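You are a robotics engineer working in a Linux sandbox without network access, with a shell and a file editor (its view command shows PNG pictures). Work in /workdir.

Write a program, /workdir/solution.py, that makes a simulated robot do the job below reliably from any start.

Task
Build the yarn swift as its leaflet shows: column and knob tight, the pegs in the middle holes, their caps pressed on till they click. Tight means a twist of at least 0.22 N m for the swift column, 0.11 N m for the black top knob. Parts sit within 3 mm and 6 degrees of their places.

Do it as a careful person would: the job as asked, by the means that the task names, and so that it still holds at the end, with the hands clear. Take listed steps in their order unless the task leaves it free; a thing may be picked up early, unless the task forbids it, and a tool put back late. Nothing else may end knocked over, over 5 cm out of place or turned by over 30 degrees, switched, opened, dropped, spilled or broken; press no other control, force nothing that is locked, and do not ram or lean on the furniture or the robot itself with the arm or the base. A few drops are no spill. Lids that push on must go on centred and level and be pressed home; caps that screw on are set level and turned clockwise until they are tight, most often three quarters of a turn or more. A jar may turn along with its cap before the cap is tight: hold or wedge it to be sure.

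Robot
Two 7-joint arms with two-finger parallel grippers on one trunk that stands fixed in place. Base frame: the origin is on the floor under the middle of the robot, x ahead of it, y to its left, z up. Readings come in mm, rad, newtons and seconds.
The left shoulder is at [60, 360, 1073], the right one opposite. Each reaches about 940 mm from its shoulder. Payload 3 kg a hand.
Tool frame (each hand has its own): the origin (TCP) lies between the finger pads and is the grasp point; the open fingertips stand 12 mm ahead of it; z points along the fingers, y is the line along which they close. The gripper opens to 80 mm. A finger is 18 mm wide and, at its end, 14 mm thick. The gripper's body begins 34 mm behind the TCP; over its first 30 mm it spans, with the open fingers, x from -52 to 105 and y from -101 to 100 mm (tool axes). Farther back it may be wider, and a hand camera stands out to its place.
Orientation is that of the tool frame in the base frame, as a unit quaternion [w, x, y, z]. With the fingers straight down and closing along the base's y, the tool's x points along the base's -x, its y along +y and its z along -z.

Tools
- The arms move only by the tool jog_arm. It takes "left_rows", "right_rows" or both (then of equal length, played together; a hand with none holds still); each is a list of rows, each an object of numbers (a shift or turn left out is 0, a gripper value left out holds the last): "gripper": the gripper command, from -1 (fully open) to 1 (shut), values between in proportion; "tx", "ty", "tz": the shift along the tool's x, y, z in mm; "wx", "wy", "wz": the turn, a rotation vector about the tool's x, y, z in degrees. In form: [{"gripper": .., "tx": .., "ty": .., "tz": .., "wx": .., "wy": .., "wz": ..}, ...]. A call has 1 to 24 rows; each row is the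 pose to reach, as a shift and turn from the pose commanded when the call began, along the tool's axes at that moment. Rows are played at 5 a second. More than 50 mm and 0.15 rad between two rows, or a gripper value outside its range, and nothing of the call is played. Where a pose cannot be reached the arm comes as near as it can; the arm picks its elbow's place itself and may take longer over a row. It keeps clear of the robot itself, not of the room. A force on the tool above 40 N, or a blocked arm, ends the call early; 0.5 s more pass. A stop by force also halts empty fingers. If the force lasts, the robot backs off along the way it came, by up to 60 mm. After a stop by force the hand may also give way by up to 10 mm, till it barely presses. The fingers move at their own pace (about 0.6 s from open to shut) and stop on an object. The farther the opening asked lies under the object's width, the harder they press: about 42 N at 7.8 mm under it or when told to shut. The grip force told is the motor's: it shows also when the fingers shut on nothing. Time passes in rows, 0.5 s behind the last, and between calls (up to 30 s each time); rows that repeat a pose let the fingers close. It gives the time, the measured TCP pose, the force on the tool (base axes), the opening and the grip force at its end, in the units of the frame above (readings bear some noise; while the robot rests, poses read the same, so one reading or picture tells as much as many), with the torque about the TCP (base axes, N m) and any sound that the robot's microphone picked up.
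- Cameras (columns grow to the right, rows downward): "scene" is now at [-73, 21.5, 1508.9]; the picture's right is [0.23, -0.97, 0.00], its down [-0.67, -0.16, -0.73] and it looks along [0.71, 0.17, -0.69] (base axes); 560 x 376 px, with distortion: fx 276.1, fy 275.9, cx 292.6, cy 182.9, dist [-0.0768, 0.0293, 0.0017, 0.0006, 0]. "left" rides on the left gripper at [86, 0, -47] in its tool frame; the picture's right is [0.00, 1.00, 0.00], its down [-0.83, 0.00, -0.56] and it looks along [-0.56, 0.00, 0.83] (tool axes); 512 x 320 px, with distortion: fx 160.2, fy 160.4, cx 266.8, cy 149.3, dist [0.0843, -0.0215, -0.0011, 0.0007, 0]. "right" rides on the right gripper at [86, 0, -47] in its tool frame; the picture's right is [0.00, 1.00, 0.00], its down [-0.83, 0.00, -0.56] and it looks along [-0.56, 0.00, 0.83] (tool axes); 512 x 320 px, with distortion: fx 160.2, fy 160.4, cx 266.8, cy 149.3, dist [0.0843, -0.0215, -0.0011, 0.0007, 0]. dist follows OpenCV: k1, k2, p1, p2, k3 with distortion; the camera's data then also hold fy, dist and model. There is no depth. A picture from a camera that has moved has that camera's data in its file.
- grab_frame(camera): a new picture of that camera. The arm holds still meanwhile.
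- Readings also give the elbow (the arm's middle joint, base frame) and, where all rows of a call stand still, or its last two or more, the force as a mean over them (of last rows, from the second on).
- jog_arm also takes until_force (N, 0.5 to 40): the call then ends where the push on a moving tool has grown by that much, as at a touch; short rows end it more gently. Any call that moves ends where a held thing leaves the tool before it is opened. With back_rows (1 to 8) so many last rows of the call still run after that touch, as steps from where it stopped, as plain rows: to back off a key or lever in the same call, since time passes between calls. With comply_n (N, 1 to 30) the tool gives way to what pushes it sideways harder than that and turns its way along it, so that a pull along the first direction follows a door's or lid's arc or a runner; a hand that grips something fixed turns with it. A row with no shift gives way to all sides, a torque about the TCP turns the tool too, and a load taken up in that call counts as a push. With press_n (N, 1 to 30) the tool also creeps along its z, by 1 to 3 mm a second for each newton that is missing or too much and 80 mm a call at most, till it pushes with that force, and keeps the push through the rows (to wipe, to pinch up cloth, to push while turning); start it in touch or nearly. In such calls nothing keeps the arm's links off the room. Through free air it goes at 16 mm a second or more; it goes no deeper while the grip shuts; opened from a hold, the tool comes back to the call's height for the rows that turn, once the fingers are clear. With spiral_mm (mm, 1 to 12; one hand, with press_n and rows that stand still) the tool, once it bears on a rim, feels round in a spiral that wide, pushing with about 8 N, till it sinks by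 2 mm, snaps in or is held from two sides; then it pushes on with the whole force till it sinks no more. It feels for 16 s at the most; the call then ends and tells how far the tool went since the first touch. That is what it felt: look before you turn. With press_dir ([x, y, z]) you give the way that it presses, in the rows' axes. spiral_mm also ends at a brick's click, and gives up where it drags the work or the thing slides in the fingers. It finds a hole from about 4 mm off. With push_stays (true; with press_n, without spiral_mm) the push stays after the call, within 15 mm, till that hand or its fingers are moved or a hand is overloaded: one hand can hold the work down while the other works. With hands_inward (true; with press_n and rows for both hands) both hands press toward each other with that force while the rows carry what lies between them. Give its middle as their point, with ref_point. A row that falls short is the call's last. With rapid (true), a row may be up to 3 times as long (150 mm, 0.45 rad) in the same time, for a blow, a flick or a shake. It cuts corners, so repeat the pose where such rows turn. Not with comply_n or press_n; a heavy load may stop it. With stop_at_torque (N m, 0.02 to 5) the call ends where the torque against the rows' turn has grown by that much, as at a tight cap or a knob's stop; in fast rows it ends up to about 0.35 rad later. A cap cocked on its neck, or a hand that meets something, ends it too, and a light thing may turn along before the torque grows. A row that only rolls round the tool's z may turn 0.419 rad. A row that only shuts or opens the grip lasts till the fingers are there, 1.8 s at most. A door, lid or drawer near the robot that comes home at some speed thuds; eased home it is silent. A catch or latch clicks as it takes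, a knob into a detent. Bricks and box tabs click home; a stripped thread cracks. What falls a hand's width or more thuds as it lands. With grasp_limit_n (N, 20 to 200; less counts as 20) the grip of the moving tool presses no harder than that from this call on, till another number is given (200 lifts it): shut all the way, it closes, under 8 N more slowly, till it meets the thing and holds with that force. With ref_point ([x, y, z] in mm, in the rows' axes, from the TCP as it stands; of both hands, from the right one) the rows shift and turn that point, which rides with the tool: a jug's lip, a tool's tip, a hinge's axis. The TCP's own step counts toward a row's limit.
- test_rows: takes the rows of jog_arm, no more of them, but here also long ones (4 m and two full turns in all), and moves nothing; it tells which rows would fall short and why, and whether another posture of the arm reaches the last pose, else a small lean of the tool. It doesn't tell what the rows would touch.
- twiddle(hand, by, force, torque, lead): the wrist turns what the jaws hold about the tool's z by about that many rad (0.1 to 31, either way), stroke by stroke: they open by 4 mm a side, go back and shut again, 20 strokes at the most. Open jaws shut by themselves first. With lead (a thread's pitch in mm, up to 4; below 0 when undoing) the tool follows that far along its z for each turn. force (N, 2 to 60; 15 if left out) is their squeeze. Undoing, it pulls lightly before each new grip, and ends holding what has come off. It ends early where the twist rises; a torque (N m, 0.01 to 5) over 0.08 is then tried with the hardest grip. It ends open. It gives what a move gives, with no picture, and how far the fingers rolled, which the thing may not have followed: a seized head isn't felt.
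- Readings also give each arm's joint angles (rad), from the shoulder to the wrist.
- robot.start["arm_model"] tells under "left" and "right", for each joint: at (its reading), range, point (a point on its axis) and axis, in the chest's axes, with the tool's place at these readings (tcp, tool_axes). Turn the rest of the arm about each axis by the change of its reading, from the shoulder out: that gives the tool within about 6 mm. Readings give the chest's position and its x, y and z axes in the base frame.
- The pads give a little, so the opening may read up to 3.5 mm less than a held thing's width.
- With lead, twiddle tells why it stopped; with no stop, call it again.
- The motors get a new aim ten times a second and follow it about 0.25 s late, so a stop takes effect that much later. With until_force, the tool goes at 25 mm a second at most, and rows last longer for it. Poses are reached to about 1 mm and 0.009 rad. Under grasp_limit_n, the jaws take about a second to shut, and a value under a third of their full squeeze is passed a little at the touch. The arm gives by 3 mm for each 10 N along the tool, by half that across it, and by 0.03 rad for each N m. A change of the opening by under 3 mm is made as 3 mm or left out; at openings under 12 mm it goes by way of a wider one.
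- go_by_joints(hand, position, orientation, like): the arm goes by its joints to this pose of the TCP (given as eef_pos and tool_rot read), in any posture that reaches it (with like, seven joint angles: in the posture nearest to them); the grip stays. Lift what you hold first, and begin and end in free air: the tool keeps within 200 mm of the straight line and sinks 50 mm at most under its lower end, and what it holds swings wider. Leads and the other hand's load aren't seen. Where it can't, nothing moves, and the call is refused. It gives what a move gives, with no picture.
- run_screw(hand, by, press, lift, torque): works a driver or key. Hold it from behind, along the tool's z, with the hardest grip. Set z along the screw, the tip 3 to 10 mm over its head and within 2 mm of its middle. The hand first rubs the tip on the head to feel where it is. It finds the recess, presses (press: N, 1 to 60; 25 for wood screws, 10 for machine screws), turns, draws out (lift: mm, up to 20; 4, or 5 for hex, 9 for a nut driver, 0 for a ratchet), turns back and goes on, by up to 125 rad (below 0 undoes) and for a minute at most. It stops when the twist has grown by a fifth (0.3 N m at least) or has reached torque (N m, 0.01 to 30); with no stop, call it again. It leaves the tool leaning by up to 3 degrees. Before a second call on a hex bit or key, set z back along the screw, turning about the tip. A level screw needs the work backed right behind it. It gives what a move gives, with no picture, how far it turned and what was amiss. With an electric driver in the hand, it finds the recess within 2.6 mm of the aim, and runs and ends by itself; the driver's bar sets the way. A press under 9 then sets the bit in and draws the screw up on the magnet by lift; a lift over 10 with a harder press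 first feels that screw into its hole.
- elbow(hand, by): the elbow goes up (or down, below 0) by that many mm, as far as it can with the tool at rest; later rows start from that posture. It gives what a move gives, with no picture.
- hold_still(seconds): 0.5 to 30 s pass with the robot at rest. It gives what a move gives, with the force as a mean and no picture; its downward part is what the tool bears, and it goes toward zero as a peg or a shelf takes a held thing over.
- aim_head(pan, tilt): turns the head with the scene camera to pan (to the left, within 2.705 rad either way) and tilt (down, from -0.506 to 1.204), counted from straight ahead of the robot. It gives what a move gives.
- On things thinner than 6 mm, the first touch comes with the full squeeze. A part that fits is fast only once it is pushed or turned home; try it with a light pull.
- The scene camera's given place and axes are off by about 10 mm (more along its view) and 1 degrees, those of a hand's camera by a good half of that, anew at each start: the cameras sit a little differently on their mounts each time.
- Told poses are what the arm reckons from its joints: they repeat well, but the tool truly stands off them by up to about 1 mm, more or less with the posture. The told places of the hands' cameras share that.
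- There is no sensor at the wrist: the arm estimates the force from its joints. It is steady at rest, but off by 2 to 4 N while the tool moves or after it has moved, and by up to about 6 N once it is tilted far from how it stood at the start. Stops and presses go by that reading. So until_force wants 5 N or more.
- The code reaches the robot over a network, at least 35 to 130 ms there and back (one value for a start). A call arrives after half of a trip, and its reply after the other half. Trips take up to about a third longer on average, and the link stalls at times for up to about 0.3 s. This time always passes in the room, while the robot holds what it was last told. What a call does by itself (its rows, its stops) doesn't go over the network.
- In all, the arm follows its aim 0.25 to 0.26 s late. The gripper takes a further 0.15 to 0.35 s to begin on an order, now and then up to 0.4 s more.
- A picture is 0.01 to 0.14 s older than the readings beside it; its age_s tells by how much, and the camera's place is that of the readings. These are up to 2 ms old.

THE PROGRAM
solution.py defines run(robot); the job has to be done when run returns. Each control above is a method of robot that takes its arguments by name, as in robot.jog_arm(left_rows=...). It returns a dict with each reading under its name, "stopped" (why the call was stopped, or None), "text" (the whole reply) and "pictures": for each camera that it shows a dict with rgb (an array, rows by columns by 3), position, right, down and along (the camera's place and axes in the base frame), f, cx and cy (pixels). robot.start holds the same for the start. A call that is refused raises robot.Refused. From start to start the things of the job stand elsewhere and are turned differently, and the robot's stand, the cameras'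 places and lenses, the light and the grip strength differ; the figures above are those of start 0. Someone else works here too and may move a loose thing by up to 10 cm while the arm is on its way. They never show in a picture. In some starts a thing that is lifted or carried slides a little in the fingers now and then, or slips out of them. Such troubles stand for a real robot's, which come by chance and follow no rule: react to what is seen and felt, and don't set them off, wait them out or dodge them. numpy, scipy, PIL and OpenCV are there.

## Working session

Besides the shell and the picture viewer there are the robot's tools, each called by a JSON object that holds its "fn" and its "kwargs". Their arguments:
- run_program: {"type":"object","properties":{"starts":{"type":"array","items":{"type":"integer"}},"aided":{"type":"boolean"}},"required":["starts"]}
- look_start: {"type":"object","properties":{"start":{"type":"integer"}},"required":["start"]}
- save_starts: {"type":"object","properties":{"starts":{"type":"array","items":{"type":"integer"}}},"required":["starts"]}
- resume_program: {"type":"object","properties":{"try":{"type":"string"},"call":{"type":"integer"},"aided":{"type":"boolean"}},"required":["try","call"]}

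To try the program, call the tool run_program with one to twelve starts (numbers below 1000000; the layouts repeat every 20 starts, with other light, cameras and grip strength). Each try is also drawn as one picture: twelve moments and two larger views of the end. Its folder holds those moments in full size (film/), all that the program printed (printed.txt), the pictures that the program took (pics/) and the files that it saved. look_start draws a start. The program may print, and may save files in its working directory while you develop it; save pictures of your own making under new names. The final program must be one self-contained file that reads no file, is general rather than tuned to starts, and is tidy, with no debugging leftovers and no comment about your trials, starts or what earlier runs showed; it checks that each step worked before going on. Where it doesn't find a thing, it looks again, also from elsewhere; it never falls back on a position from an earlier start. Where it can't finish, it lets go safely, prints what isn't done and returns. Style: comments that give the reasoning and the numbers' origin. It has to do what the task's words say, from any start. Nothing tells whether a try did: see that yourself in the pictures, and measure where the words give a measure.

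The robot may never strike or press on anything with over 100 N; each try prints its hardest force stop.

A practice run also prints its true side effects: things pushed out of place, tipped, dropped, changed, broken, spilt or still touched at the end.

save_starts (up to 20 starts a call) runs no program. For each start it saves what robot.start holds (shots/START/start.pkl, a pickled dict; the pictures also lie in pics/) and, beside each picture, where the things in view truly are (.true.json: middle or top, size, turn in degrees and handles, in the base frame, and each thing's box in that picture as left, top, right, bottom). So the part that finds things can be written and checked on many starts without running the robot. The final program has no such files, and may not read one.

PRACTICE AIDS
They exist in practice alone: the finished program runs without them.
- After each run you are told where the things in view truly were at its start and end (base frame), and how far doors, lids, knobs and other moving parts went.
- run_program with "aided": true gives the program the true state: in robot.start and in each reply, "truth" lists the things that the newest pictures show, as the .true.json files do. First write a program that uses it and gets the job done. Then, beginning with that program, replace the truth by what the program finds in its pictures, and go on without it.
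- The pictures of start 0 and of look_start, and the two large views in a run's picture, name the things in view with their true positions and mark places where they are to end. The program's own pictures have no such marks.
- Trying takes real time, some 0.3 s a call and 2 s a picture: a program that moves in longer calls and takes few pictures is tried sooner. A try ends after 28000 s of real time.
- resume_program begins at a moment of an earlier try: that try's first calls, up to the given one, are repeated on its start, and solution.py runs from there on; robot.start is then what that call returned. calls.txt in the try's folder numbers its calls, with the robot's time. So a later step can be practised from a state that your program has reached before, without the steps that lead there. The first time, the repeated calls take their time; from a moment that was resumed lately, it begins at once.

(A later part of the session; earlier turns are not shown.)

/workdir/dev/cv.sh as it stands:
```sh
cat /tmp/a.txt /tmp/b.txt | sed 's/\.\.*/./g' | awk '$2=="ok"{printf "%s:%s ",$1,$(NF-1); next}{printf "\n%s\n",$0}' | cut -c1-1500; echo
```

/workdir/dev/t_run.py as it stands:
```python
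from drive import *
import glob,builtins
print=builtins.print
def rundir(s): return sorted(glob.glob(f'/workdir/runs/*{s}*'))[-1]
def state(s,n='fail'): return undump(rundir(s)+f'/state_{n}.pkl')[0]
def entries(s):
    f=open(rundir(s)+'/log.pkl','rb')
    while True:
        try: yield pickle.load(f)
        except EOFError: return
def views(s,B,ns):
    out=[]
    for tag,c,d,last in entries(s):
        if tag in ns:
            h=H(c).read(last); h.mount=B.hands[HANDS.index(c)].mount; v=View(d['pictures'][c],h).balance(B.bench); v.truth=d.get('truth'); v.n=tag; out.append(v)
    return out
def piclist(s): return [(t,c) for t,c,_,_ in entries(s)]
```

{"fn": "run_program", "kwargs": {"starts": [180,181,182,183,184,185,186,187,188,189,190,191], "aided": true}}

```text
start 180: the program ran to its end; ended at 440 s after 209 calls; force stops 0; side effects: none; picture: runs/039_start180/film.png
truly, at the start (base frame, mm): studded swift foot middle [769.0, 238.0, 762.0], turned -93.0 degrees; cross foot middle [708.0, 55.0, 756.0], turned -3.0 degrees; white bearing ring middle [684.0, 258.0, 748.0], turned 171.0 degrees; brass washer middle [853.0, 336.0, 747.0], turned -160.0 degrees; pale swift arm middle [757.0, 399.0, 755.0], turned -1.0 degrees; dark swift arm middle [785.0, 500.0, 755.0], turned -2.0 degrees; skein peg middle [630.0, -11.0, 791.0], turned -90.0 degrees; skein peg middle [672.0, -11.0, 791.0], turned -90.0 degrees; skein peg middle [714.0, -11.0, 791.0], turned -90.0 degrees; skein peg middle [756.0, -11.0, 791.0], turned -90.0 degrees; swift column middle [849.0, 219.0, 785.0], turned -177.0 degrees; black top knob middle [853.0, 124.0, 757.0], turned 175.0 degrees; green peg cap middle [630.0, -67.0, 754.0], turned -38.0 degrees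; green peg cap middle [752.0, -55.0, 754.0], turned -97.0 degrees; green peg cap middle [866.0, -49.0, 754.0], turned -98.0 degrees; green peg cap middle [895.0, 64.0, 754.0], turned 88.0 degrees
truly, at the end (base frame, mm): studded swift foot middle [769.0, 238.0, 762.0], turned -93.0 degrees; cross foot middle [708.0, 55.0, 756.0], turned -3.0 degrees; white bearing ring middle [684.0, 258.0, 748.0], turned 171.0 degrees; brass washer middle [853.0, 336.0, 747.0], turned -160.0 degrees; pale swift arm middle [757.0, 399.0, 755.0], turned -1.0 degrees; dark swift arm middle [785.0, 500.0, 755.0], turned -2.0 degrees; skein peg middle [630.0, -11.0, 791.0], turned -90.0 degrees; skein peg middle [672.0, -11.0, 791.0], turned -90.0 degrees; skein peg middle [615.0, 305.0, 785.0], turned 66.0 degrees; skein peg middle [756.0, -11.0, 791.0], turned -90.0 degrees; swift column middle [849.0, 219.0, 785.0], turned -177.0 degrees; black top knob middle [839.0, 131.0, 757.0], turned 175.0 degrees; green peg cap middle [610.0, 26.0, 756.0], turned 71.0 degrees; green peg cap middle [752.0, -55.0, 754.0], turned -97.0 degrees; green peg cap middle [866.0, -49.0, 754.0], turned -98.0 degrees; green peg cap middle [895.0, 64.0, 754.0], turned 88.0 degrees

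start 181: the program ran to its end; ended at 667 s after 321 calls; force stops 0; side effects: none; picture: runs/039_start181/film.png
truly, at the start (base frame, mm): studded swift foot middle [696.0, 176.0, 762.0], turned -91.0 degrees; cross foot middle [674.0, 4.0, 756.0], turned -4.0 degrees; white bearing ring middle [822.0, 254.0, 748.0], turned 108.0 degrees; brass washer middle [759.0, 295.0, 747.0], turned 153.0 degrees; pale swift arm middle [710.0, 351.0, 755.0], turned 3.0 degrees; dark swift arm middle [700.0, 450.0, 755.0], turned 4.0 degrees; skein peg middle [582.0, -57.0, 791.0], turned -90.0 degrees; skein peg middle [624.0, -57.0, 791.0], turned -90.0 degrees; skein peg middle [666.0, -57.0, 791.0], turned -90.0 degrees; skein peg middle [708.0, -57.0, 791.0], turned -90.0 degrees; swift column middle [843.0, -74.0, 785.0], turned -160.0 degrees; black top knob middle [793.0, 94.0, 757.0], turned -171.0 degrees; green peg cap middle [582.0, -117.0, 754.0], turned -46.0 degrees; green peg cap middle [640.0, -115.0, 754.0], turned -100.0 degrees; green peg cap middle [781.0, -65.0, 754.0], turned 30.0 degrees; green peg cap middle [899.0, -86.0, 754.0], turned 94.0 degrees
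truly, at the end (base frame, mm): studded swift foot middle [624.0, 174.0, 762.0], turned -106.0 degrees; cross foot middle [674.0, 4.0, 756.0], turned -4.0 degrees; white bearing ring middle [822.0, 254.0, 748.0], turned 108.0 degrees; brass washer middle [759.0, 295.0, 747.0], turned 153.0 degrees; pale swift arm middle [710.0, 351.0, 755.0], turned 3.0 degrees; dark swift arm middle [700.0, 450.0, 755.0], turned 4.0 degrees; skein peg middle [582.0, -57.0, 791.0], turned -90.0 degrees; skein peg middle [624.0, -57.0, 791.0], turned -90.0 degrees; skein peg middle [725.0, -145.0, 785.0], turned -129.0 degrees; skein peg middle [708.0, -57.0, 791.0], turned -90.0 degrees; swift column middle [837.0, -68.0, 785.0], turned -160.0 degrees; black top knob middle [793.0, 94.0, 757.0], turned -171.0 degrees; green peg cap middle [582.0, -117.0, 754.0], turned -46.0 degrees; green peg cap middle [640.0, -115.0, 754.0], turned -100.0 degrees; green peg cap middle [764.0, -105.0, 754.0], turned 16.0 degrees; green peg cap middle [899.0, -86.0, 754.0], turned 94.0 degrees

start 182: the program ran to its end; ended at 448 s after 237 calls; force stops 0; side effects: none; picture: runs/039_start182/film.png
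truly, at the start (base frame, mm): studded swift foot middle [818.0, 260.0, 762.0], turned -110.0 degrees; cross foot middle [695.0, 108.0, 756.0], turned -97.0 degrees; white bearing ring middle [650.0, 331.0, 748.0], turned 20.0 degrees; brass washer middle [626.0, 130.0, 747.0], turned 121.0 degrees; pale swift arm middle [729.0, 461.0, 755.0], turned 2.0 degrees; dark swift arm middle [765.0, 410.0, 755.0], turned 0.0 degrees; skein peg middle [627.0, -49.0, 791.0], turned -94.0 degrees; skein peg middle [669.0, -52.0, 791.0], turned -94.0 degrees; skein peg middle [711.0, -55.0, 791.0], turned -94.0 degrees; skein peg middle [753.0, -58.0, 791.0], turned -94.0 degrees; swift column middle [867.0, 70.0, 785.0], turned -131.0 degrees; black top knob middle [909.0, -101.0, 757.0], turned -96.0 degrees; green peg cap middle [604.0, -136.0, 754.0], turned -177.0 degrees; green peg cap middle [784.0, -106.0, 754.0], turned -113.0 degrees; green peg cap middle [856.0, -137.0, 754.0], turned 0.0 degrees; green peg cap middle [771.0, 2.0, 754.0], turned 2.0 degrees
truly, at the end (base frame, mm): studded swift foot middle [818.0, 260.0, 762.0], turned -110.0 degrees; cross foot middle [695.0, 108.0, 756.0], turned -97.0 degrees; white bearing ring middle [650.0, 331.0, 748.0], turned 20.0 degrees; brass washer middle [626.0, 130.0, 747.0], turned 121.0 degrees; pale swift arm middle [729.0, 461.0, 755.0], turned 2.0 degrees; dark swift arm middle [765.0, 410.0, 755.0], turned 0.0 degrees; skein peg middle [659.0, 99.0, 752.0], turned -12.0 degrees; skein peg middle [694.0, -107.0, 785.0], turned -96.0 degrees; skein peg middle [711.0, -55.0, 791.0], turned -94.0 degrees; skein peg middle [753.0, -58.0, 791.0], turned -94.0 degrees; swift column middle [867.0, 70.0, 785.0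], turned -131.0 degrees; black top knob middle [909.0, -101.0, 757.0], turned -96.0 degrees; green peg cap middle [633.0, -110.0, 754.0], turned 169.0 degrees; green peg cap middle [784.0, -106.0, 754.0], turned -113.0 degrees; green peg cap middle [856.0, -137.0, 754.0], turned 0.0 degrees; green peg cap middle [771.0, 2.0, 754.0], turned 2.0 degrees

start 183: the program ran to its end; ended at 1543 s after 776 calls; force stops 0; side effects: none; picture: runs/039_start183/film.png
truly, at the start (base frame, mm): studded swift foot middle [729.0, 203.0, 762.0], turned -86.0 degrees; cross foot middle [708.0, -2.0, 756.0], turned -2.0 degrees; white bearing ring middle [617.0, 270.0, 748.0], turned -38.0 degrees; brass washer middle [593.0, 113.0, 747.0], turned 156.0 degrees; pale swift arm middle [689.0, 362.0, 755.0], turned -180.0 degrees; dark swift arm middle [695.0, 424.0, 755.0], turned -5.0 degrees; skein peg middle [582.0, -57.0, 791.0], turned -90.0 degrees; skein peg middle [624.0, -57.0, 791.0], turned -90.0 degrees; skein peg middle [666.0, -57.0, 791.0], turned -90.0 degrees; skein peg middle [708.0, -57.0, 791.0], turned -90.0 degrees; swift column middle [911.0, -107.0, 785.0], turned 27.0 degrees; black top knob middle [830.0, 108.0, 757.0], turned 169.0 degrees; green peg cap middle [669.0, 92.0, 754.0], turned 117.0 degrees; green peg cap middle [561.0, -111.0, 754.0], turned -91.0 degrees; green peg cap middle [654.0, -108.0, 754.0], turned 84.0 degrees; green peg cap middle [788.0, -125.0, 754.0], turned -174.0 degrees
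truly, at the end (base frame, mm): studded swift foot middle [729.0, 203.0, 762.0], turned -86.0 degrees; cross foot middle [708.0, -2.0, 756.0], turned -2.0 degrees; white bearing ring middle [617.0, 270.0, 748.0], turned -38.0 degrees; brass washer middle [597.0, 118.0, 747.0], turned 157.0 degrees; pale swift arm middle [689.0, 362.0, 755.0], turned -180.0 degrees; dark swift arm middle [695.0, 424.0, 755.0], turned -5.0 degrees; skein peg middle [785.0, 53.0, 785.0], turned 140.0 degrees; skein peg middle [624.0, -57.0, 791.0], turned -90.0 degrees; skein peg middle [666.0, -57.0, 791.0], turned -90.0 degrees; skein peg middle [708.0, -57.0, 791.0], turned -90.0 degrees; swift column middle [911.0, -107.0, 785.0], turned 27.0 degrees; black top knob middle [820.0, 215.0, 757.0], turned -101.0 degrees; green peg cap middle [669.0, 92.0, 754.0], turned 117.0 degrees; green peg cap middle [561.0, -111.0, 754.0], turned -91.0 degrees; green peg cap middle [654.0, -108.0, 754.0], turned 84.0 degrees; green peg cap middle [749.0, -63.0, 754.0], turned -174.0 degrees

start 184: the program ran to its end; ended at 599 s after 300 calls; force stops 0; side effects: none; picture: runs/039_start184/film.png
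truly, at the start (base frame, mm): studded swift foot middle [631.0, 14.0, 762.0], turned 176.0 degrees; cross foot middle [477.0, -50.0, 756.0], turned -43.0 degrees; white bearing ring middle [768.0, 234.0, 748.0], turned 56.0 degrees; brass washer middle [814.0, 205.0, 747.0], turned 65.0 degrees; pale swift arm middle [718.0, 131.0, 755.0], turned -45.0 degrees; dark swift arm middle [760.0, 173.0, 755.0], turned -45.0 degrees; skein peg middle [369.0, -48.0, 791.0], turned -137.0 degrees; skein peg middle [398.0, -79.0, 791.0], turned -137.0 degrees; skein peg middle [426.0, -110.0, 791.0], turned -137.0 degrees; skein peg middle [455.0, -141.0, 791.0], turned -137.0 degrees; swift column middle [413.0, -178.0, 785.0], turned 9.0 degrees; black top knob middle [465.0, -228.0, 757.0], turned 62.0 degrees; green peg cap middle [289.0, -112.0, 754.0], turned 61.0 degrees; green peg cap middle [339.0, -156.0, 754.0], turned 154.0 degrees; green peg cap middle [498.0, -315.0, 754.0], turned 59.0 degrees; green peg cap middle [581.0, -184.0, 754.0], turned -105.0 degrees
truly, at the end (base frame, mm): studded swift foot middle [632.0, 15.0, 762.0], turned 176.0 degrees; cross foot middle [478.0, -50.0, 756.0], turned -43.0 degrees; white bearing ring middle [755.0, 205.0, 760.0], turned 116.0 degrees; brass washer middle [814.0, 205.0, 747.0], turned 65.0 degrees; pale swift arm middle [718.0, 131.0, 755.0], turned -45.0 degrees; dark swift arm middle [760.0, 173.0, 755.0], turned -45.0 degrees; skein peg middle [369.0, -48.0, 791.0], turned -137.0 degrees; skein peg middle [398.0, -79.0, 791.0], turned -137.0 degrees; skein peg middle [426.0, -110.0, 791.0], turned -137.0 degrees; skein peg middle [488.0, 114.0, 785.0], turned -7.0 degrees; swift column middle [679.0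, -80.0, 762.0], turned 93.0 degrees; black top knob middle [465.0, -228.0, 757.0], turned 62.0 degrees; green peg cap middle [289.0, -112.0, 754.0], turned 61.0 degrees; green peg cap middle [339.0, -156.0, 754.0], turned 154.0 degrees; green peg cap middle [628.0, -171.0, 757.0], turned -12.0 degrees; green peg cap middle [581.0, -184.0, 754.0], turned -105.0 degrees

start 185: the program ran to its end; ended at 1361 s after 710 calls; force stops 2, the hardest at 40 N; side effects: none; picture: runs/039_start185/film.png
truly, at the start (base frame, mm): studded swift foot middle [685.0, 63.0, 762.0], turned -179.0 degrees; cross foot middle [676.0, -89.0, 756.0], turned 25.0 degrees; white bearing ring middle [716.0, 122.0, 748.0], turned 158.0 degrees; brass washer middle [637.0, 142.0, 747.0], turned 4.0 degrees; pale swift arm middle [715.0, 200.0, 755.0], turned 0.0 degrees; dark swift arm middle [790.0, 300.0, 755.0], turned 5.0 degrees; skein peg middle [581.0, -190.0, 791.0], turned -95.0 degrees; skein peg middle [622.0, -194.0, 791.0], turned -95.0 degrees; skein peg middle [664.0, -198.0, 791.0], turned -95.0 degrees; skein peg middle [706.0, -201.0, 791.0], turned -95.0 degrees; swift column middle [789.0, -196.0, 785.0], turned 123.0 degrees; black top knob middle [895.0, -214.0, 757.0], turned -157.0 degrees; green peg cap middle [589.0, -294.0, 754.0], turned -51.0 degrees; green peg cap middle [656.0, -273.0, 754.0], turned 174.0 degrees; green peg cap middle [733.0, -285.0, 754.0], turned -170.0 degrees; green peg cap middle [844.0, -40.0, 754.0], turned 131.0 degrees
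truly, at the end (base frame, mm): studded swift foot middle [663.0, 5.0, 762.0], turned -180.0 degrees; cross foot middle [676.0, -89.0, 756.0], turned 25.0 degrees; white bearing ring middle [716.0, 122.0, 748.0], turned 158.0 degrees; brass washer middle [637.0, 142.0, 747.0], turned 4.0 degrees; pale swift arm middle [715.0, 200.0, 755.0], turned 0.0 degrees; dark swift arm middle [790.0, 300.0, 755.0], turned 5.0 degrees; skein peg middle [632.0, -22.0, 752.0], turned -88.0 degrees; skein peg middle [697.0, -161.0, 752.0], turned -65.0 degrees; skein peg middle [664.0, -198.0, 791.0], turned -96.0 degrees; skein peg middle [706.0, -202.0, 791.0], turned -95.0 degrees; swift column middle [566.0, 125.0, 785.0], turned 125.0 degrees; black top knob middle [895.0, -214.0, 757.0], turned -157.0 degrees; green peg cap middle [589.0, -294.0, 754.0], turned -51.0 degrees; green peg cap middle [656.0, -273.0, 754.0], turned 174.0 degrees; green peg cap middle [820.0, -263.0, 754.0], turned 89.0 degrees; green peg cap middle [844.0, -40.0, 754.0], turned 131.0 degrees

start 186: the program ran to its end; ended at 332 s after 160 calls; force stops 0; side effects: none; picture: runs/039_start186/film.png
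truly, at the start (base frame, mm): studded swift foot middle [621.0, 244.0, 762.0], turned -112.0 degrees; cross foot middle [651.0, 46.0, 756.0], turned 2.0 degrees; white bearing ring middle [751.0, 173.0, 748.0], turned 9.0 degrees; brass washer middle [523.0, 150.0, 747.0], turned -179.0 degrees; pale swift arm middle [665.0, 400.0, 755.0], turned 0.0 degrees; dark swift arm middle [648.0, 452.0, 755.0], turned -4.0 degrees; skein peg middle [532.0, -7.0, 791.0], turned -90.0 degrees; skein peg middle [574.0, -7.0, 791.0], turned -90.0 degrees; skein peg middle [616.0, -7.0, 791.0], turned -90.0 degrees; skein peg middle [658.0, -7.0, 791.0], turned -90.0 degrees; swift column middle [786.0, 314.0, 785.0], turned -133.0 degrees; black top knob middle [758.0, 235.0, 757.0], turned -28.0 degrees; green peg cap middle [517.0, 228.0, 754.0], turned -42.0 degrees; green peg cap middle [516.0, -65.0, 754.0], turned -82.0 degrees; green peg cap middle [769.0, -75.0, 754.0], turned 59.0 degrees; green peg cap middle [818.0, -96.0, 754.0], turned -134.0 degrees
truly, at the end (base frame, mm): studded swift foot middle [621.0, 244.0, 762.0], turned -112.0 degrees; cross foot middle [651.0, 46.0, 756.0], turned 2.0 degrees; white bearing ring middle [751.0, 173.0, 748.0], turned 9.0 degrees; brass washer middle [523.0, 150.0, 747.0], turned -179.0 degrees; pale swift arm middle [665.0, 400.0, 755.0], turned 0.0 degrees; dark swift arm middle [648.0, 452.0, 755.0], turned -4.0 degrees; skein peg middle [532.0, -7.0, 791.0], turned -82.0 degrees; skein peg middle [574.0, -7.0, 791.0], turned -90.0 degrees; skein peg middle [616.0, -7.0, 791.0], turned -90.0 degrees; skein peg middle [658.0, -7.0, 791.0], turned -90.0 degrees; swift column middle [786.0, 314.0, 785.0], turned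 -133.0 degrees; black top knob middle [704.0, 217.0, 757.0], turned -28.0 degrees; green peg cap middle [532.0, 231.0, 754.0], turned -42.0 degrees; green peg cap middle [516.0, -65.0, 754.0], turned -82.0 degrees; green peg cap middle [769.0, -75.0, 754.0], turned 59.0 degrees; green peg cap middle [818.0, -96.0, 754.0], turned -134.0 degrees

start 187: the program ran to its end; ended at 482 s after 244 calls; force stops 0; side effects: none; picture: runs/039_start187/film.png
truly, at the start (base frame, mm): studded swift foot middle [614.0, 221.0, 762.0], turned -168.0 degrees; cross foot middle [603.0, 99.0, 756.0], turned 19.0 degrees; white bearing ring middle [615.0, 311.0, 748.0], turned 94.0 degrees; brass washer middle [537.0, 314.0, 747.0], turned 134.0 degrees; pale swift arm middle [654.0, 404.0, 755.0], turned -2.0 degrees; dark swift arm middle [749.0, 480.0, 755.0], turned 6.0 degrees; skein peg middle [548.0, 0.0, 791.0], turned -110.0 degrees; skein peg middle [587.0, -15.0, 791.0], turned -110.0 degrees; skein peg middle [627.0, -29.0, 791.0], turned -110.0 degrees; skein peg middle [666.0, -44.0, 791.0], turned -110.0 degrees; swift column middle [784.0, 141.0, 785.0], turned -132.0 degrees; black top knob middle [885.0, -29.0, 757.0], turned -117.0 degrees; green peg cap middle [485.0, -86.0, 754.0], turned -129.0 degrees; green peg cap middle [656.0, -100.0, 754.0], turned 86.0 degrees; green peg cap middle [784.0, 50.0, 754.0], turned 138.0 degrees; green peg cap middle [724.0, -90.0, 754.0], turned -37.0 degrees
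truly, at the end (base frame, mm): studded swift foot middle [614.0, 221.0, 762.0], turned -168.0 degrees; cross foot middle [603.0, 99.0, 756.0], turned 18.0 degrees; white bearing ring middle [615.0, 311.0, 748.0], turned 94.0 degrees; brass washer middle [537.0, 314.0, 747.0], turned 134.0 degrees; pale swift arm middle [654.0, 404.0, 755.0], turned -2.0 degrees; dark swift arm middle [749.0, 480.0, 755.0], turned 6.0 degrees; skein peg middle [575.0, 365.0, 785.0], turned 120.0 degrees; skein peg middle [587.0, -15.0, 791.0], turned -110.0 degrees; skein peg middle [627.0, -29.0, 791.0], turned -110.0 degrees; skein peg middle [666.0, -44.0, 791.0], turned -110.0 degrees; swift column middle [772.0, 148.0, 785.0], turned -132.0 degrees; black top knob middle [885.0, -29.0, 757.0], turned -117.0 degrees; green peg cap middle [498.0, 0.0, 754.0], turned -130.0 degrees; green peg cap middle [656.0, -100.0, 754.0], turned 86.0 degrees; green peg cap middle [784.0, 50.0, 754.0], turned 138.0 degrees; green peg cap middle [724.0, -90.0, 754.0], turned -37.0 degrees

start 188: the program ran to its end; ended at 446 s after 213 calls; force stops 0; side effects: none; picture: runs/039_start188/film.png
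truly, at the start (base frame, mm): studded swift foot middle [760.0, 73.0, 762.0], turned -138.0 degrees; cross foot middle [634.0, -41.0, 756.0], turned -46.0 degrees; white bearing ring middle [674.0, 153.0, 748.0], turned 137.0 degrees; brass washer middle [634.0, 190.0, 747.0], turned -159.0 degrees; pale swift arm middle [867.0, 212.0, 755.0], turned -46.0 degrees; dark swift arm middle [930.0, 266.0, 755.0], turned -34.0 degrees; skein peg middle [503.0, -9.0, 791.0], turned -130.0 degrees; skein peg middle [535.0, -36.0, 791.0], turned -130.0 degrees; skein peg middle [568.0, -63.0, 791.0], turned -130.0 degrees; skein peg middle [600.0, -90.0, 791.0], turned -130.0 degrees; swift column middle [717.0, -261.0, 785.0], turned -154.0 degrees; black top knob middle [542.0, -167.0, 757.0], turned 67.0 degrees; green peg cap middle [582.0, 104.0, 754.0], turned 91.0 degrees; green peg cap middle [430.0, -3.0, 754.0], turned -164.0 degrees; green peg cap middle [754.0, -21.0, 754.0], turned -10.0 degrees; green peg cap middle [660.0, -165.0, 754.0], turned 19.0 degrees
truly, at the end (base frame, mm): studded swift foot middle [760.0, 73.0, 762.0], turned -138.0 degrees; cross foot middle [634.0, -41.0, 756.0], turned -46.0 degrees; white bearing ring middle [674.0, 153.0, 748.0], turned 137.0 degrees; brass washer middle [634.0, 190.0, 747.0], turned -159.0 degrees; pale swift arm middle [867.0, 212.0, 755.0], turned -46.0 degrees; dark swift arm middle [930.0, 266.0, 755.0], turned -34.0 degrees; skein peg middle [530.0, 85.0, 785.0], turned 47.0 degrees; skein peg middle [629.0, 15.0, 766.0], turned 26.0 degrees; skein peg middle [568.0, -63.0, 791.0], turned -130.0 degrees; skein peg middle [600.0, -90.0, 791.0], turned -130.0 degrees; swift column middle [717.0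, -261.0, 785.0], turned -154.0 degrees; black top knob middle [542.0, -167.0, 757.0], turned 67.0 degrees; green peg cap middle [582.0, 104.0, 754.0], turned 91.0 degrees; green peg cap middle [430.0, -3.0, 754.0], turned -164.0 degrees; green peg cap middle [759.0, -8.0, 754.0], turned -10.0 degrees; green peg cap middle [660.0, -165.0, 754.0], turned 19.0 degrees

start 189: the program ran to its end; ended at 770 s after 424 calls; force stops 2, the hardest at 40 N; side effects: none; picture: runs/039_start189/film.png
truly, at the start (base frame, mm): studded swift foot middle [647.0, 127.0, 762.0], turned 37.0 degrees; cross foot middle [738.0, -89.0, 756.0], turned -2.0 degrees; white bearing ring middle [825.0, 112.0, 748.0], turned 162.0 degrees; brass washer middle [817.0, 185.0, 747.0], turned -150.0 degrees; pale swift arm middle [710.0, 252.0, 755.0], turned 0.0 degrees; dark swift arm middle [704.0, 322.0, 755.0], turned -9.0 degrees; skein peg middle [613.0, -185.0, 791.0], turned -75.0 degrees; skein peg middle [654.0, -174.0, 791.0], turned -75.0 degrees; skein peg middle [694.0, -163.0, 791.0], turned -75.0 degrees; skein peg middle [735.0, -152.0, 791.0], turned -75.0 degrees; swift column middle [747.0, -7.0, 785.0], turned -81.0 degrees; black top knob middle [812.0, -151.0, 757.0], turned 70.0 degrees; green peg cap middle [595.0, -37.0, 754.0], turned -15.0 degrees; green peg cap middle [653.0, -239.0, 754.0], turned 83.0 degrees; green peg cap middle [929.0, -205.0, 754.0], turned 96.0 degrees; green peg cap middle [858.0, -229.0, 754.0], turned -119.0 degrees
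truly, at the end (base frame, mm): studded swift foot middle [647.0, 127.0, 762.0], turned 37.0 degrees; cross foot middle [738.0, -89.0, 756.0], turned -2.0 degrees; white bearing ring middle [825.0, 112.0, 748.0], turned 162.0 degrees; brass washer middle [817.0, 185.0, 747.0], turned -150.0 degrees; pale swift arm middle [710.0, 252.0, 755.0], turned 0.0 degrees; dark swift arm middle [704.0, 322.0, 755.0], turned -9.0 degrees; skein peg middle [564.0, -226.0, 785.0], turned -74.0 degrees; skein peg middle [653.0, -174.0, 791.0], turned -75.0 degrees; skein peg middle [694.0, -163.0, 791.0], turned -75.0 degrees; skein peg middle [734.0, -152.0, 791.0], turned -75.0 degrees; swift column middle [747.0, -7.0, 785.0], turned -81.0 degrees; black top knob middle [812.0, -151.0, 757.0], turned 70.0 degrees; green peg cap middle [574.0, -73.0, 754.0], turned 91.0 degrees; green peg cap middle [653.0, -239.0, 754.0], turned 83.0 degrees; green peg cap middle [929.0, -205.0, 754.0], turned 96.0 degrees; green peg cap middle [858.0, -229.0, 754.0], turned -119.0 degrees

start 190: the program ran to its end; ended at 648 s after 316 calls; force stops 0; side effects: none; picture: runs/039_start190/film.png
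truly, at the start (base frame, mm): studded swift foot middle [715.0, 125.0, 762.0], turned -90.0 degrees; cross foot middle [666.0, -43.0, 756.0], turned -173.0 degrees; white bearing ring middle [643.0, 60.0, 748.0], turned 11.0 degrees; brass washer middle [641.0, 225.0, 747.0], turned -99.0 degrees; pale swift arm middle [699.0, 302.0, 755.0], turned -5.0 degrees; dark swift arm middle [725.0, 373.0, 755.0], turned 4.0 degrees; skein peg middle [577.0, -115.0, 791.0], turned -88.0 degrees; skein peg middle [619.0, -114.0, 791.0], turned -88.0 degrees; skein peg middle [661.0, -113.0, 791.0], turned -88.0 degrees; skein peg middle [703.0, -112.0, 791.0], turned -88.0 degrees; swift column middle [765.0, -136.0, 785.0], turned 121.0 degrees; black top knob middle [879.0, -175.0, 757.0], turned 73.0 degrees; green peg cap middle [561.0, -191.0, 754.0], turned 45.0 degrees; green peg cap middle [620.0, -187.0, 754.0], turned -95.0 degrees; green peg cap middle [813.0, -192.0, 754.0], turned 67.0 degrees; green peg cap middle [772.0, 108.0, 754.0], turned -51.0 degrees
truly, at the end (base frame, mm): studded swift foot middle [715.0, 125.0, 762.0], turned -90.0 degrees; cross foot middle [666.0, -43.0, 756.0], turned -173.0 degrees; white bearing ring middle [640.0, 79.0, 748.0], turned 18.0 degrees; brass washer middle [641.0, 225.0, 747.0], turned -99.0 degrees; pale swift arm middle [699.0, 302.0, 755.0], turned -5.0 degrees; dark swift arm middle [725.0, 373.0, 755.0], turned 4.0 degrees; skein peg middle [577.0, -115.0, 791.0], turned -88.0 degrees; skein peg middle [619.0, -114.0, 791.0], turned -88.0 degrees; skein peg middle [661.0, -113.0, 791.0], turned -88.0 degrees; skein peg middle [565.0, 6.0, 785.0], turned 46.0 degrees; swift column middle [565.0, 165.0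, 785.0], turned -83.0 degrees; black top knob middle [879.0, -175.0, 757.0], turned 73.0 degrees; green peg cap middle [618.0, -87.0, 755.0], turned -31.0 degrees; green peg cap middle [620.0, -187.0, 754.0], turned -95.0 degrees; green peg cap middle [813.0, -192.0, 754.0], turned 67.0 degrees; green peg cap middle [772.0, 108.0, 754.0], turned -51.0 degrees

start 191: the program ran to its end; ended at 765 s after 389 calls; force stops 0; side effects: none; picture: runs/039_start191/film.png
truly, at the start (base frame, mm): studded swift foot middle [646.0, 178.0, 762.0], turned -122.0 degrees; cross foot middle [611.0, -29.0, 756.0], turned -47.0 degrees; white bearing ring middle [786.0, 57.0, 748.0], turned -150.0 degrees; brass washer middle [765.0, -2.0, 747.0], turned -57.0 degrees; pale swift arm middle [846.0, 211.0, 755.0], turned -48.0 degrees; dark swift arm middle [911.0, 268.0, 755.0], turned -53.0 degrees; skein peg middle [503.0, -1.0, 791.0], turned -137.0 degrees; skein peg middle [532.0, -32.0, 791.0], turned -137.0 degrees; skein peg middle [561.0, -62.0, 791.0], turned -137.0 degrees; skein peg middle [589.0, -93.0, 791.0], turned -137.0 degrees; swift column middle [725.0, -275.0, 785.0], turned 138.0 degrees; black top knob middle [667.0, -232.0, 757.0], turned -127.0 degrees; green peg cap middle [443.0, -48.0, 754.0], turned 149.0 degrees; green peg cap middle [483.0, -108.0, 754.0], turned -108.0 degrees; green peg cap middle [693.0, 63.0, 754.0], turned -157.0 degrees; green peg cap middle [567.0, -170.0, 754.0], turned -128.0 degrees
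truly, at the end (base frame, mm): studded swift foot middle [650.0, 163.0, 762.0], turned -122.0 degrees; cross foot middle [611.0, -29.0, 756.0], turned -47.0 degrees; white bearing ring middle [786.0, 57.0, 748.0], turned -150.0 degrees; brass washer middle [765.0, -2.0, 747.0], turned -57.0 degrees; pale swift arm middle [846.0, 211.0, 755.0], turned -48.0 degrees; dark swift arm middle [911.0, 268.0, 755.0], turned -53.0 degrees; skein peg middle [503.0, -1.0, 791.0], turned -137.0 degrees; skein peg middle [532.0, -32.0, 791.0], turned -137.0 degrees; skein peg middle [561.0, -62.0, 791.0], turned -137.0 degrees; skein peg middle [530.0, -142.0, 785.0], turned 25.0 degrees; swift column middle [725.0, -275.0, 785.0], turned 138.0 degrees; black top knob middle [667.0, -232.0, 757.0], turned -127.0 degrees; green peg cap middle [443.0, -48.0, 754.0], turned 149.0 degrees; green peg cap middle [501.0, -94.0, 754.0], turned -108.0 degrees; green peg cap middle [693.0, 64.0, 754.0], turned -157.0 degrees; green peg cap middle [567.0, -170.0, 754.0], turned -128.0 degrees
```

```bash
cd /workdir; for d in runs/039_start*; do echo "== ${d##*_}"; grep -E "PARTY|TROUBLE|Error|seek|^#.* t=.*(carry|shift|drag)" $d/out.txt | sed 's/the \(left\|right\) hand was stopped: dropped for the test//; s/\.[0-9]\([] ]\)/\1/g; s/missing \[\] fallen \[\]//; s/PARTY //; s/ t=[0-9]*//; s/ False / /; s/green //g' | cut -c1-125 | uniq | head -26; done | head -230
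```

```text
== start180
peg from [148 114 6] hand at [45 314 183] 
   #79 seek peg -> ('peg d[-0 -0 10] t90/90', '[50 291 7]', 'fallen', False, '0.71*0.91/445')
#79 l carry peg t18 71,257>50,430
   #125 seek peg -> ('peg d[-0 0 0]', '[49 430 40]', '', False, '0.67*0.95/491')
done peg 
cap from [65 58 0] hand at [47 260 183] 
   #165 seek cap -> ('d[-0 -0 24] t126/130', '[44 151 12]', 'fallen', False, '0.69*0.70/198')
NO WAY cap
done cap missing [] fallen ['cap']
black knob from [287 249 0] hand at [190 285 132] 
   #204 seek black knob -> ('black d[-0 0 0]', '[273 256 12]', '', False, '0.70*0.71/185')
done black knob missing [] fallen ['cap']
no hold for pale arm
== start181
peg from [151 117 6] hand at [224 260 180] 
   #77 seek brass washer -> ('brass d[0 -0 0]', '[244 469 2]', '', False, '0.66*0.82/186')
   #87 seek peg -> ('peg d[-0 0 9] t90/90', '[213 248 7]', 'fallen', False, '0.61*0.72/442')
#87 l carry studded foot t0 182,350>110,350
#105 l carry peg t18 197,211>210,30
   #151 seek brass washer -> ('brass d[0 -0 0]', '[244 469 2]', '', False, '0.66*0.80/187')
   #164 seek peg -> ('peg d[-0 0 0]', '[209 30 40]', '', False, '0.58*0.94/613')
done peg 
cap from [265 109 0] hand at [181 259 193] 
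   #201 seek brass washer -> ('brass d[0 -0 0]', '[245 469 2]', '', False, '0.67*0.81/185')
   #211 seek cap -> ('d[-0 0 0]', '[223 188 31]', 'fallen', False, '0.59*0.61/166')
#211 r carry cap t0 223,187>250,70
   #253 seek brass washer -> ('brass d[0 -0 0]', '[245 469 2]', '', False, '0.65*0.78/187')
   #265 seek cap -> ('d[-0 -0 0]', '[249 69 9]', '', False, '0.54*0.93/196')
done cap 
column from [328 101 0] hand at [250 205 123] 
   #303 seek column -> ('colum d[0 0 0]', '[322 107 40]', '', False, '0.50*0.76/605')
   #316 seek brass washer -> ('brass d[0 -0 0]', '[245 469 2]', '', False, '0.67*0.79/186')
done column 
no hold for dark arm
== start182
peg from [65 130 6] hand at [106 291 184] 
   #72 seek peg -> ('peg d[-0 0 8] t90/90', '[101 277 7]', 'fallen', False, '0.73*0.81/465')
NO WAY peg
done peg missing [] fallen ['peg']
cap from [39 45 0] hand at [113 208 169] 
   #109 seek cap -> ('d[0 0 0]', '[75 122 27]', 'fallen', False, '0.72*0.74/161')
#109 l carry cap t18 75,122>70,69
   #154 seek cap -> ('d[1 -0 0]', '[70 69 9]', '', False, '0.67*0.89/185')
done cap missing [] fallen ['peg']
no hold for cross foot
peg from [107 125 5] hand at [111 249 160] 
   #191 seek peg -> ('peg d[-0 0 0]', '[108 134 58]', 'fallen', False, '0.64*0.85/533')
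#191 l carry peg t0 108,134>130,69
   #232 seek peg -> ('peg d[1 -0 0]', '[131 70 40]', '', False, '0.74*0.90/514')
done peg missing [] fallen ['peg']
== start183
cap from [273 50 0] hand at [194 173 155] 
   #74 seek cap -> ('d[0 -1 0]', '[234 112 9]', '', False, '0.56*0.77/181')
done cap 
peg from [67 118 5] hand at [46 321 180] 
   #114 seek peg -> ('peg d[0 -1 7] t90/90', '[54 275 7]', 'fallen', False, '0.65*0.90/457')
#114 l shift peg t0 54,235>164,329
#131 TROUBLE the peg met something on its way down
#154 l shift peg t0 55,232>164,330
#167 TROUBLE the peg met something on its way down
#191 r shift peg t0 55,231>124,350
#193 l shift peg t8 56,228>168,339
   #239 seek peg -> ('peg d[0 -0 8] t90/90', '[130 350 7]', 'fallen', False, '0.69*0.89/445')
#239 r carry peg t18 168,340>270,230
#247 r carry peg t18 172,339>270,230
   #289 seek peg -> ('peg d[-0 -0 0]', '[270 229 40]', '', False, '0.62*0.83/534')
done peg 
brass washer from [77 288 0] hand at [117 352 139] 
   #328 seek brass washer -> ('brass d[0 -0 0]', '[82 294 2]', '', False, '0.69*0.82/184')
done brass washer 
black knob from [314 284 0] hand at [149 355 152] 
   #368 seek black knob -> False
   #394 seek black knob -> False
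   #420 seek black knob -> False
   #444 seek black knob -> ('black d[-0 -0 29] t180/0', '[226 323 39]', 'fallen', False, '0.41*0.47/287')
#444 r carry black knob t30 226,323>230,49
#450 TROUBLE the black knob doesn't show where it should be
== start184
peg from [206 146 6] hand at [239 272 155] 
   #79 seek peg -> ('peg d[0 -0 7] t90/90', '[341 124 7]', 'fallen', False, '0.76*0.95/466')
#79 l shift peg t0 321,90>61,362
   #126 seek peg -> ('peg d[-0 0 8] t90/90', '[89 388 7]', 'fallen', False, '0.67*0.90/445')
#126 l carry peg t13 60,360>49,350
   #172 seek peg -> ('peg d[-0 -0 0]', '[49 350 40]', '', False, '0.69*0.90/508')
done peg 
column from [203 90 0] hand at [208 331 165] 
   #212 seek column -> ('colum d[0 -0 23] t90/90', '[325 345 16]', 'fallen', False, '0.57*0.75/472')
NO WAY column
done column missing [] fallen ['column']
white ring from [161 633 0] hand at [185 508 105] 
   #253 seek white ring -> ('white d[104 -184 14] t0/62', '[378 547 11]', 'fallen', False, '0.59*0.76/37')
NO WAY white ring
done white ring missing [] fallen ['column', 'white ring']
cap from [360 55 0] hand at [315 310 313] 
   #295 seek cap -> ('d[0 -0 16] t90/95', '[350 247 11]', 'fallen', False, '0.63*0.92/172')
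NO WAY cap
done cap missing [] fallen ['column', 'white ring', 'cap']
== start185
cap from [217 39 0] hand at [222 151 141] 
   #75 seek cap -> ('d[1 -0 25] t131/130', '[246 86 12]', 'fallen', False, '0.62*0.93/245')
#75 r carry column t0 273,128>270,210
#91 r shift cap t0 252,83>249,76
   #135 seek cap -> ('d[0 0 17] t180/180', '[250 62 8]', 'fallen', False, '0.61*0.98/247')
#135 r carry cap t18 250,62>249,70
#140 r carry cap t18 246,62>249,70
   #182 seek cap -> ('d[0 0 17] t180/180', '[243 82 8]', 'fallen', False, '0.63*0.98/248')
#182 r carry cap t18 242,82>249,70
#186 TROUBLE the cap doesn't show where it should be
   #215 seek cap -> ('d[0 0 17] t180/180', '[293 128 8]', 'fallen', False, '0.61*0.98/245')
#215 r carry cap t18 293,128>290,110
   #259 seek cap -> ('d[-0 0 17] t180/180', '[288 124 8]', 'fallen', False, '0.63*0.98/247')
#259 r carry cap t18 288,124>290,110
done cap missing [] fallen ['cap']
peg from [106 130 6] hand at [169 244 178] 
   #303 seek peg -> ('peg d[34 36 1] t90/0', '[182 163 7]', 'fallen', False, '0.79*0.85/393')
#303 r carry cap t18 288,124>290,110
#310 r carry cap t18 292,124>290,110
#313 r carry cap t18 289,124>290,110
#317 r carry cap t18 292,125>290,110
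#320 r carry cap t18 288,124>290,110
#324 r carry cap t18 293,125>290,110
#327 r carry cap t18 289,124>290,110
#331 r carry cap t18 292,125>290,110
#334 r carry cap t18 289,124>290,110
== start186
peg from [67 118 6] hand at [69 122 170] 
   #77 seek peg -> ('peg d[0 -0 -0]', '[67 118 45]', '', False, '0.73*0.87/407')
done peg 
cap from [52 353 0] hand at [157 379 126] 
   #116 seek cap -> ('d[0 -0 0]', '[68 356 9]', '', False, '0.71*0.77/175')
done cap 
black knob from [294 361 0] hand at [178 318 157] 
   #156 seek black knob -> ('black d[-0 0 0]', '[239 342 12]', '', False, '0.66*0.74/208')
done black knob 
no hold for pale arm
== start187
peg from [83 123 6] hand at [74 281 164] 
   #72 seek peg -> ('peg d[-0 0 10] t90/90', '[22 258 7]', 'fallen', False, '0.75*0.85/483')
#72 l shift peg t0 -16,262>190,453
   #115 seek peg -> ('peg d[-0 0 9] t90/90', '[228 449 7]', 'fallen', False, '0.73*0.94/506')
#115 l carry peg t13 189,453>109,490
   #160 seek peg -> ('peg d[-0 0 0]', '[110 490 40]', '', False, '0.64*0.91/542')
done peg 
cap from [20 39 0] hand at [47 215 168] 
   #200 seek cap -> ('d[0 -0 0]', '[33 124 9]', '', False, '0.57*0.91/186')
done cap 
column from [319 265 0] hand at [221 318 117] 
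   #240 seek column -> ('colum d[-0 -0 0]', '[307 272 40]', '', False, '0.57*0.77/574')
done column 
no hold for dark arm
== start188
peg from [97 125 6] hand at [216 291 181] 
   #78 seek peg -> ('peg d[-0 0 10] t90/90', '[179 230 29]', 'fallen', False, '0.68*0.81/509')
#78 l carry peg t23 152,201>50,210
   #127 seek peg -> ('peg d[0 0 0]', '[50 211 40]', '', False, '0.60*0.87/554')
done peg 
cap from [283 293 0] hand at [247 368 156] 
   #166 seek cap -> ('d[-0 0 0]', '[277 306 9]', '', False, '0.59*0.95/185')
done cap 
no hold for cross foot
peg from [139 129 6] hand at [215 272 180] 
   #208 seek peg -> ('peg d[-0 0 42] t117/116', '[169 230 21]', 'fallen', False, '0.72*0.79/507')
NO WAY peg
done peg missing [] fallen ['peg']
== start189
cap from [80 237 0] hand at [59 349 137] 
   #72 seek cap -> ('d[-0 0 17] t180/180', '[115 252 8]', 'fallen', False, '0.60*0.93/218')
#72 l carry cap t18 115,252>49,190
#79 l carry cap t18 118,253>49,190
   #123 seek cap -> ('d[-0 -0 17] t180/180', '[63 195 8]', 'fallen', False, '0.64*0.92/232')
#123 l carry cap t18 63,195>49,190
   #169 seek cap -> ('d[0 -0 17] t180/180', '[61 196 8]', 'fallen', False, '0.62*0.93/233')
#169 l carry cap t18 61,196>49,190
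#176 l carry cap t18 64,196>49,190
#189 TROUBLE the cap met something on its way down
#213 l carry cap t18 64,195>49,190
#227 TROUBLE the cap met something on its way down
#253 r carry cap t18 66,195>49,190
done cap missing [] fallen ['cap']
peg from [99 89 5] hand at [77 216 155] 
   #297 seek peg -> ('peg d[0 0 0]', '[96 96 58]', 'fallen', False, '0.69*0.83/532')
#297 r carry cap t18 66,195>49,190
#304 r carry cap t18 70,194>49,190
#307 r carry cap t18 66,194>49,190
#311 r carry cap t18 70,194>49,190
#314 r carry cap t18 66,195>49,190
#318 r carry cap t18 70,193>49,190
#321 r carry cap t18 67,194>49,190
   #361 seek cap -> ('d[-0 0 17] t180/180', '[49 176 8]', 'fallen', False, '0.63*0.94/220')
#361 l carry peg t0 96,96>50,50
   #402 seek peg -> ('peg d[-0 0 0]', '[49 49 40]', '', False, '0.67*0.83/548')
== start190
peg from [188 114 6] hand at [181 301 179] 
   #73 seek white ring -> ('white d[-0 -0 0]', '[119 295 3]', '', False, '0.80*0.95/176')
   #84 seek peg -> ('peg d[0 -0 10] t90/90', '[131 245 7]', 'fallen', False, '0.69*0.69/497')
#84 l carry peg t13 124,205>50,230
   #126 seek peg -> ('peg d[-0 -0 0]', '[50 231 40]', '', False, '0.65*0.73/528')
done peg 
column from [250 89 0] hand at [179 320 124] 
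   #163 seek column -> False
   #190 seek column -> ('colum d[-0 -1 20] t90/90', '[214 260 38]', 'fallen', False, '0.54*0.61/528')
#190 l carry column t13 219,220>49,390
   #234 seek column -> ('colum d[-0 0 0]', '[49 390 40]', '', False, '0.59*0.74/556')
done column 
white ring from [119 295 0] hand at [169 388 129] 
   #273 seek white ring -> ('white d[-0 0 0]', '[125 304 3]', '', False, '0.75*0.96/182')
done white ring 
cap from [46 35 0] hand at [143 213 184] 
   #311 seek cap -> ('d[-0 0 13] t77/165', '[102 139 12]', 'fallen', False, '0.57*0.82/128')
NO WAY cap
done cap missing [] fallen ['cap']
== start191
cap from [92 40 0] hand at [104 168 159] 
   #79 seek cap -> ('d[0 -0 0]', '[95 62 9]', '', False, '0.64*0.96/196')
done cap 
peg from [157 126 5] hand at [133 248 160] 
   #115 seek peg -> ('peg d[0 0 -0]', '[72 129 45]', '', False, '0.69*0.92/407')
   #125 seek peg -> ('peg d[0 0 -0]', '[30 130 45]', '', False, '0.73*0.93/457')
   #135 seek peg -> ('peg d[-0 0 7] t90/90', '[125 293 7]', 'fallen', False, '0.69*0.88/416')
#135 l shift peg t0 89,276>83,429
   #181 seek peg -> ('peg d[-0 -0 8] t90/90', '[89 394 7]', 'fallen', False, '0.74*0.92/489')
#181 l carry peg t13 83,433>150,69
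#198 TROUBLE the peg met something on its way down
   #233 seek peg -> ('peg d[0 0 8] t90/90', '[85 427 7]', 'fallen', False, '0.75*0.91/474')
#233 l shift peg t0 79,466>93,466
   #276 seek peg -> ('peg d[0 0 8] t90/90', '[106 436 7]', 'fallen', False, '0.78*0.93/487')
#276 l carry peg t13 89,472>150,49
   #321 seek peg -> ('peg d[0 -1 0]', '[150 49 40]', '', False, '0.73*0.93/596')
done peg 
```

```bash
cd /workdir; sed -n '/^#114 l shift/,/^#131/p' runs/039_start183/out.txt | cut -c1-150; sed -n '/^#181 l carry/,/^#198/p' runs/039_start191/out.txt | cut -c1-150;  sed -n '/^#303 r carry/,/^#320/p' runs/039_start185/out.txt | cut -c1-150; sed -n '/^#176 l carry/,/^#189/p' runs/039_start189/out.txt | cut -c1-150; grep '!#' runs/039_start18[59]/out.txt | cut -c1-170; tail -n 3 runs/039_start183/out.txt | cut -c1-200; sed -n '/^#450/,$p' runs/039_start183/out.txt | cut -c1-150 | head -20
```

```text
runs/039_start185/out.txt:     !#278  ['heard: thud'] z 178 op 22.3
runs/039_start185/out.txt:     !#640 stopped in row 10: the force on the tool passed its limit at 40 N (the readin [] z 38 op 23.0
runs/039_start185/out.txt:     !#641 stopped in row 1: the force on the tool passed its limit at 40 N (the reading [] z 39 op 23.0
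runs/039_start189/out.txt:     !#189 stopped in row 9: the force on the tool passed its limit at 40 N (the readings [] z 38 op 23.0
runs/039_start189/out.txt:     !#227 stopped in row 9: the force on the tool passed its limit at 40 N (the readings [] z 37 op 23.0
   #771 stock; missing [] | tilted: []
PARTY done black knob missing [] fallen []
END #776 t=1543 cpu 296
#450 TROUBLE the black knob doesn't show where it should be
   #475 seek black knob -> False
   #503 seek black knob -> False
   #530 seek black knob -> ('black d[1.2 0.1 30.9] t180/0', '[228.1 323.9 40.4]', 'fallen', False, '0.40*0.48/288')
   #530 stock; missing [] | tilted: []
#530 t=1046 r carry black knob t30 228,323>230,49
#537 TROUBLE the black knob doesn't show where it should be
   #562 seek black knob -> False
   #588 seek black knob -> False
   #618 seek black knob -> ('black d[1.5 0.2 30.4] t180/0', '[228.4 324.0 39.9]', 'fallen', False, '0.39*0.47/287')
   #618 stock; missing [] | tilted: []
#618 t=1224 r carry black knob t30 228,323>250,50
   refit black d[-2.9 -3.8 30.4] t180/0 0.43*0.37/66
#625 t=1243 r carry black knob t30 223,319>250,50
#628 TROUBLE the black knob doesn't show where it should be
   #652 seek black knob -> False
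   #678 seek black knob -> False
   #705 seek black knob -> False
   #731 seek black knob -> ('black d[0.1 -0.1 -2.0]', '[226.9 323.7 32.5]', 'fallen', False, '0.61*0.46/199')
   #731 stock; missing [] | tilted: []
```

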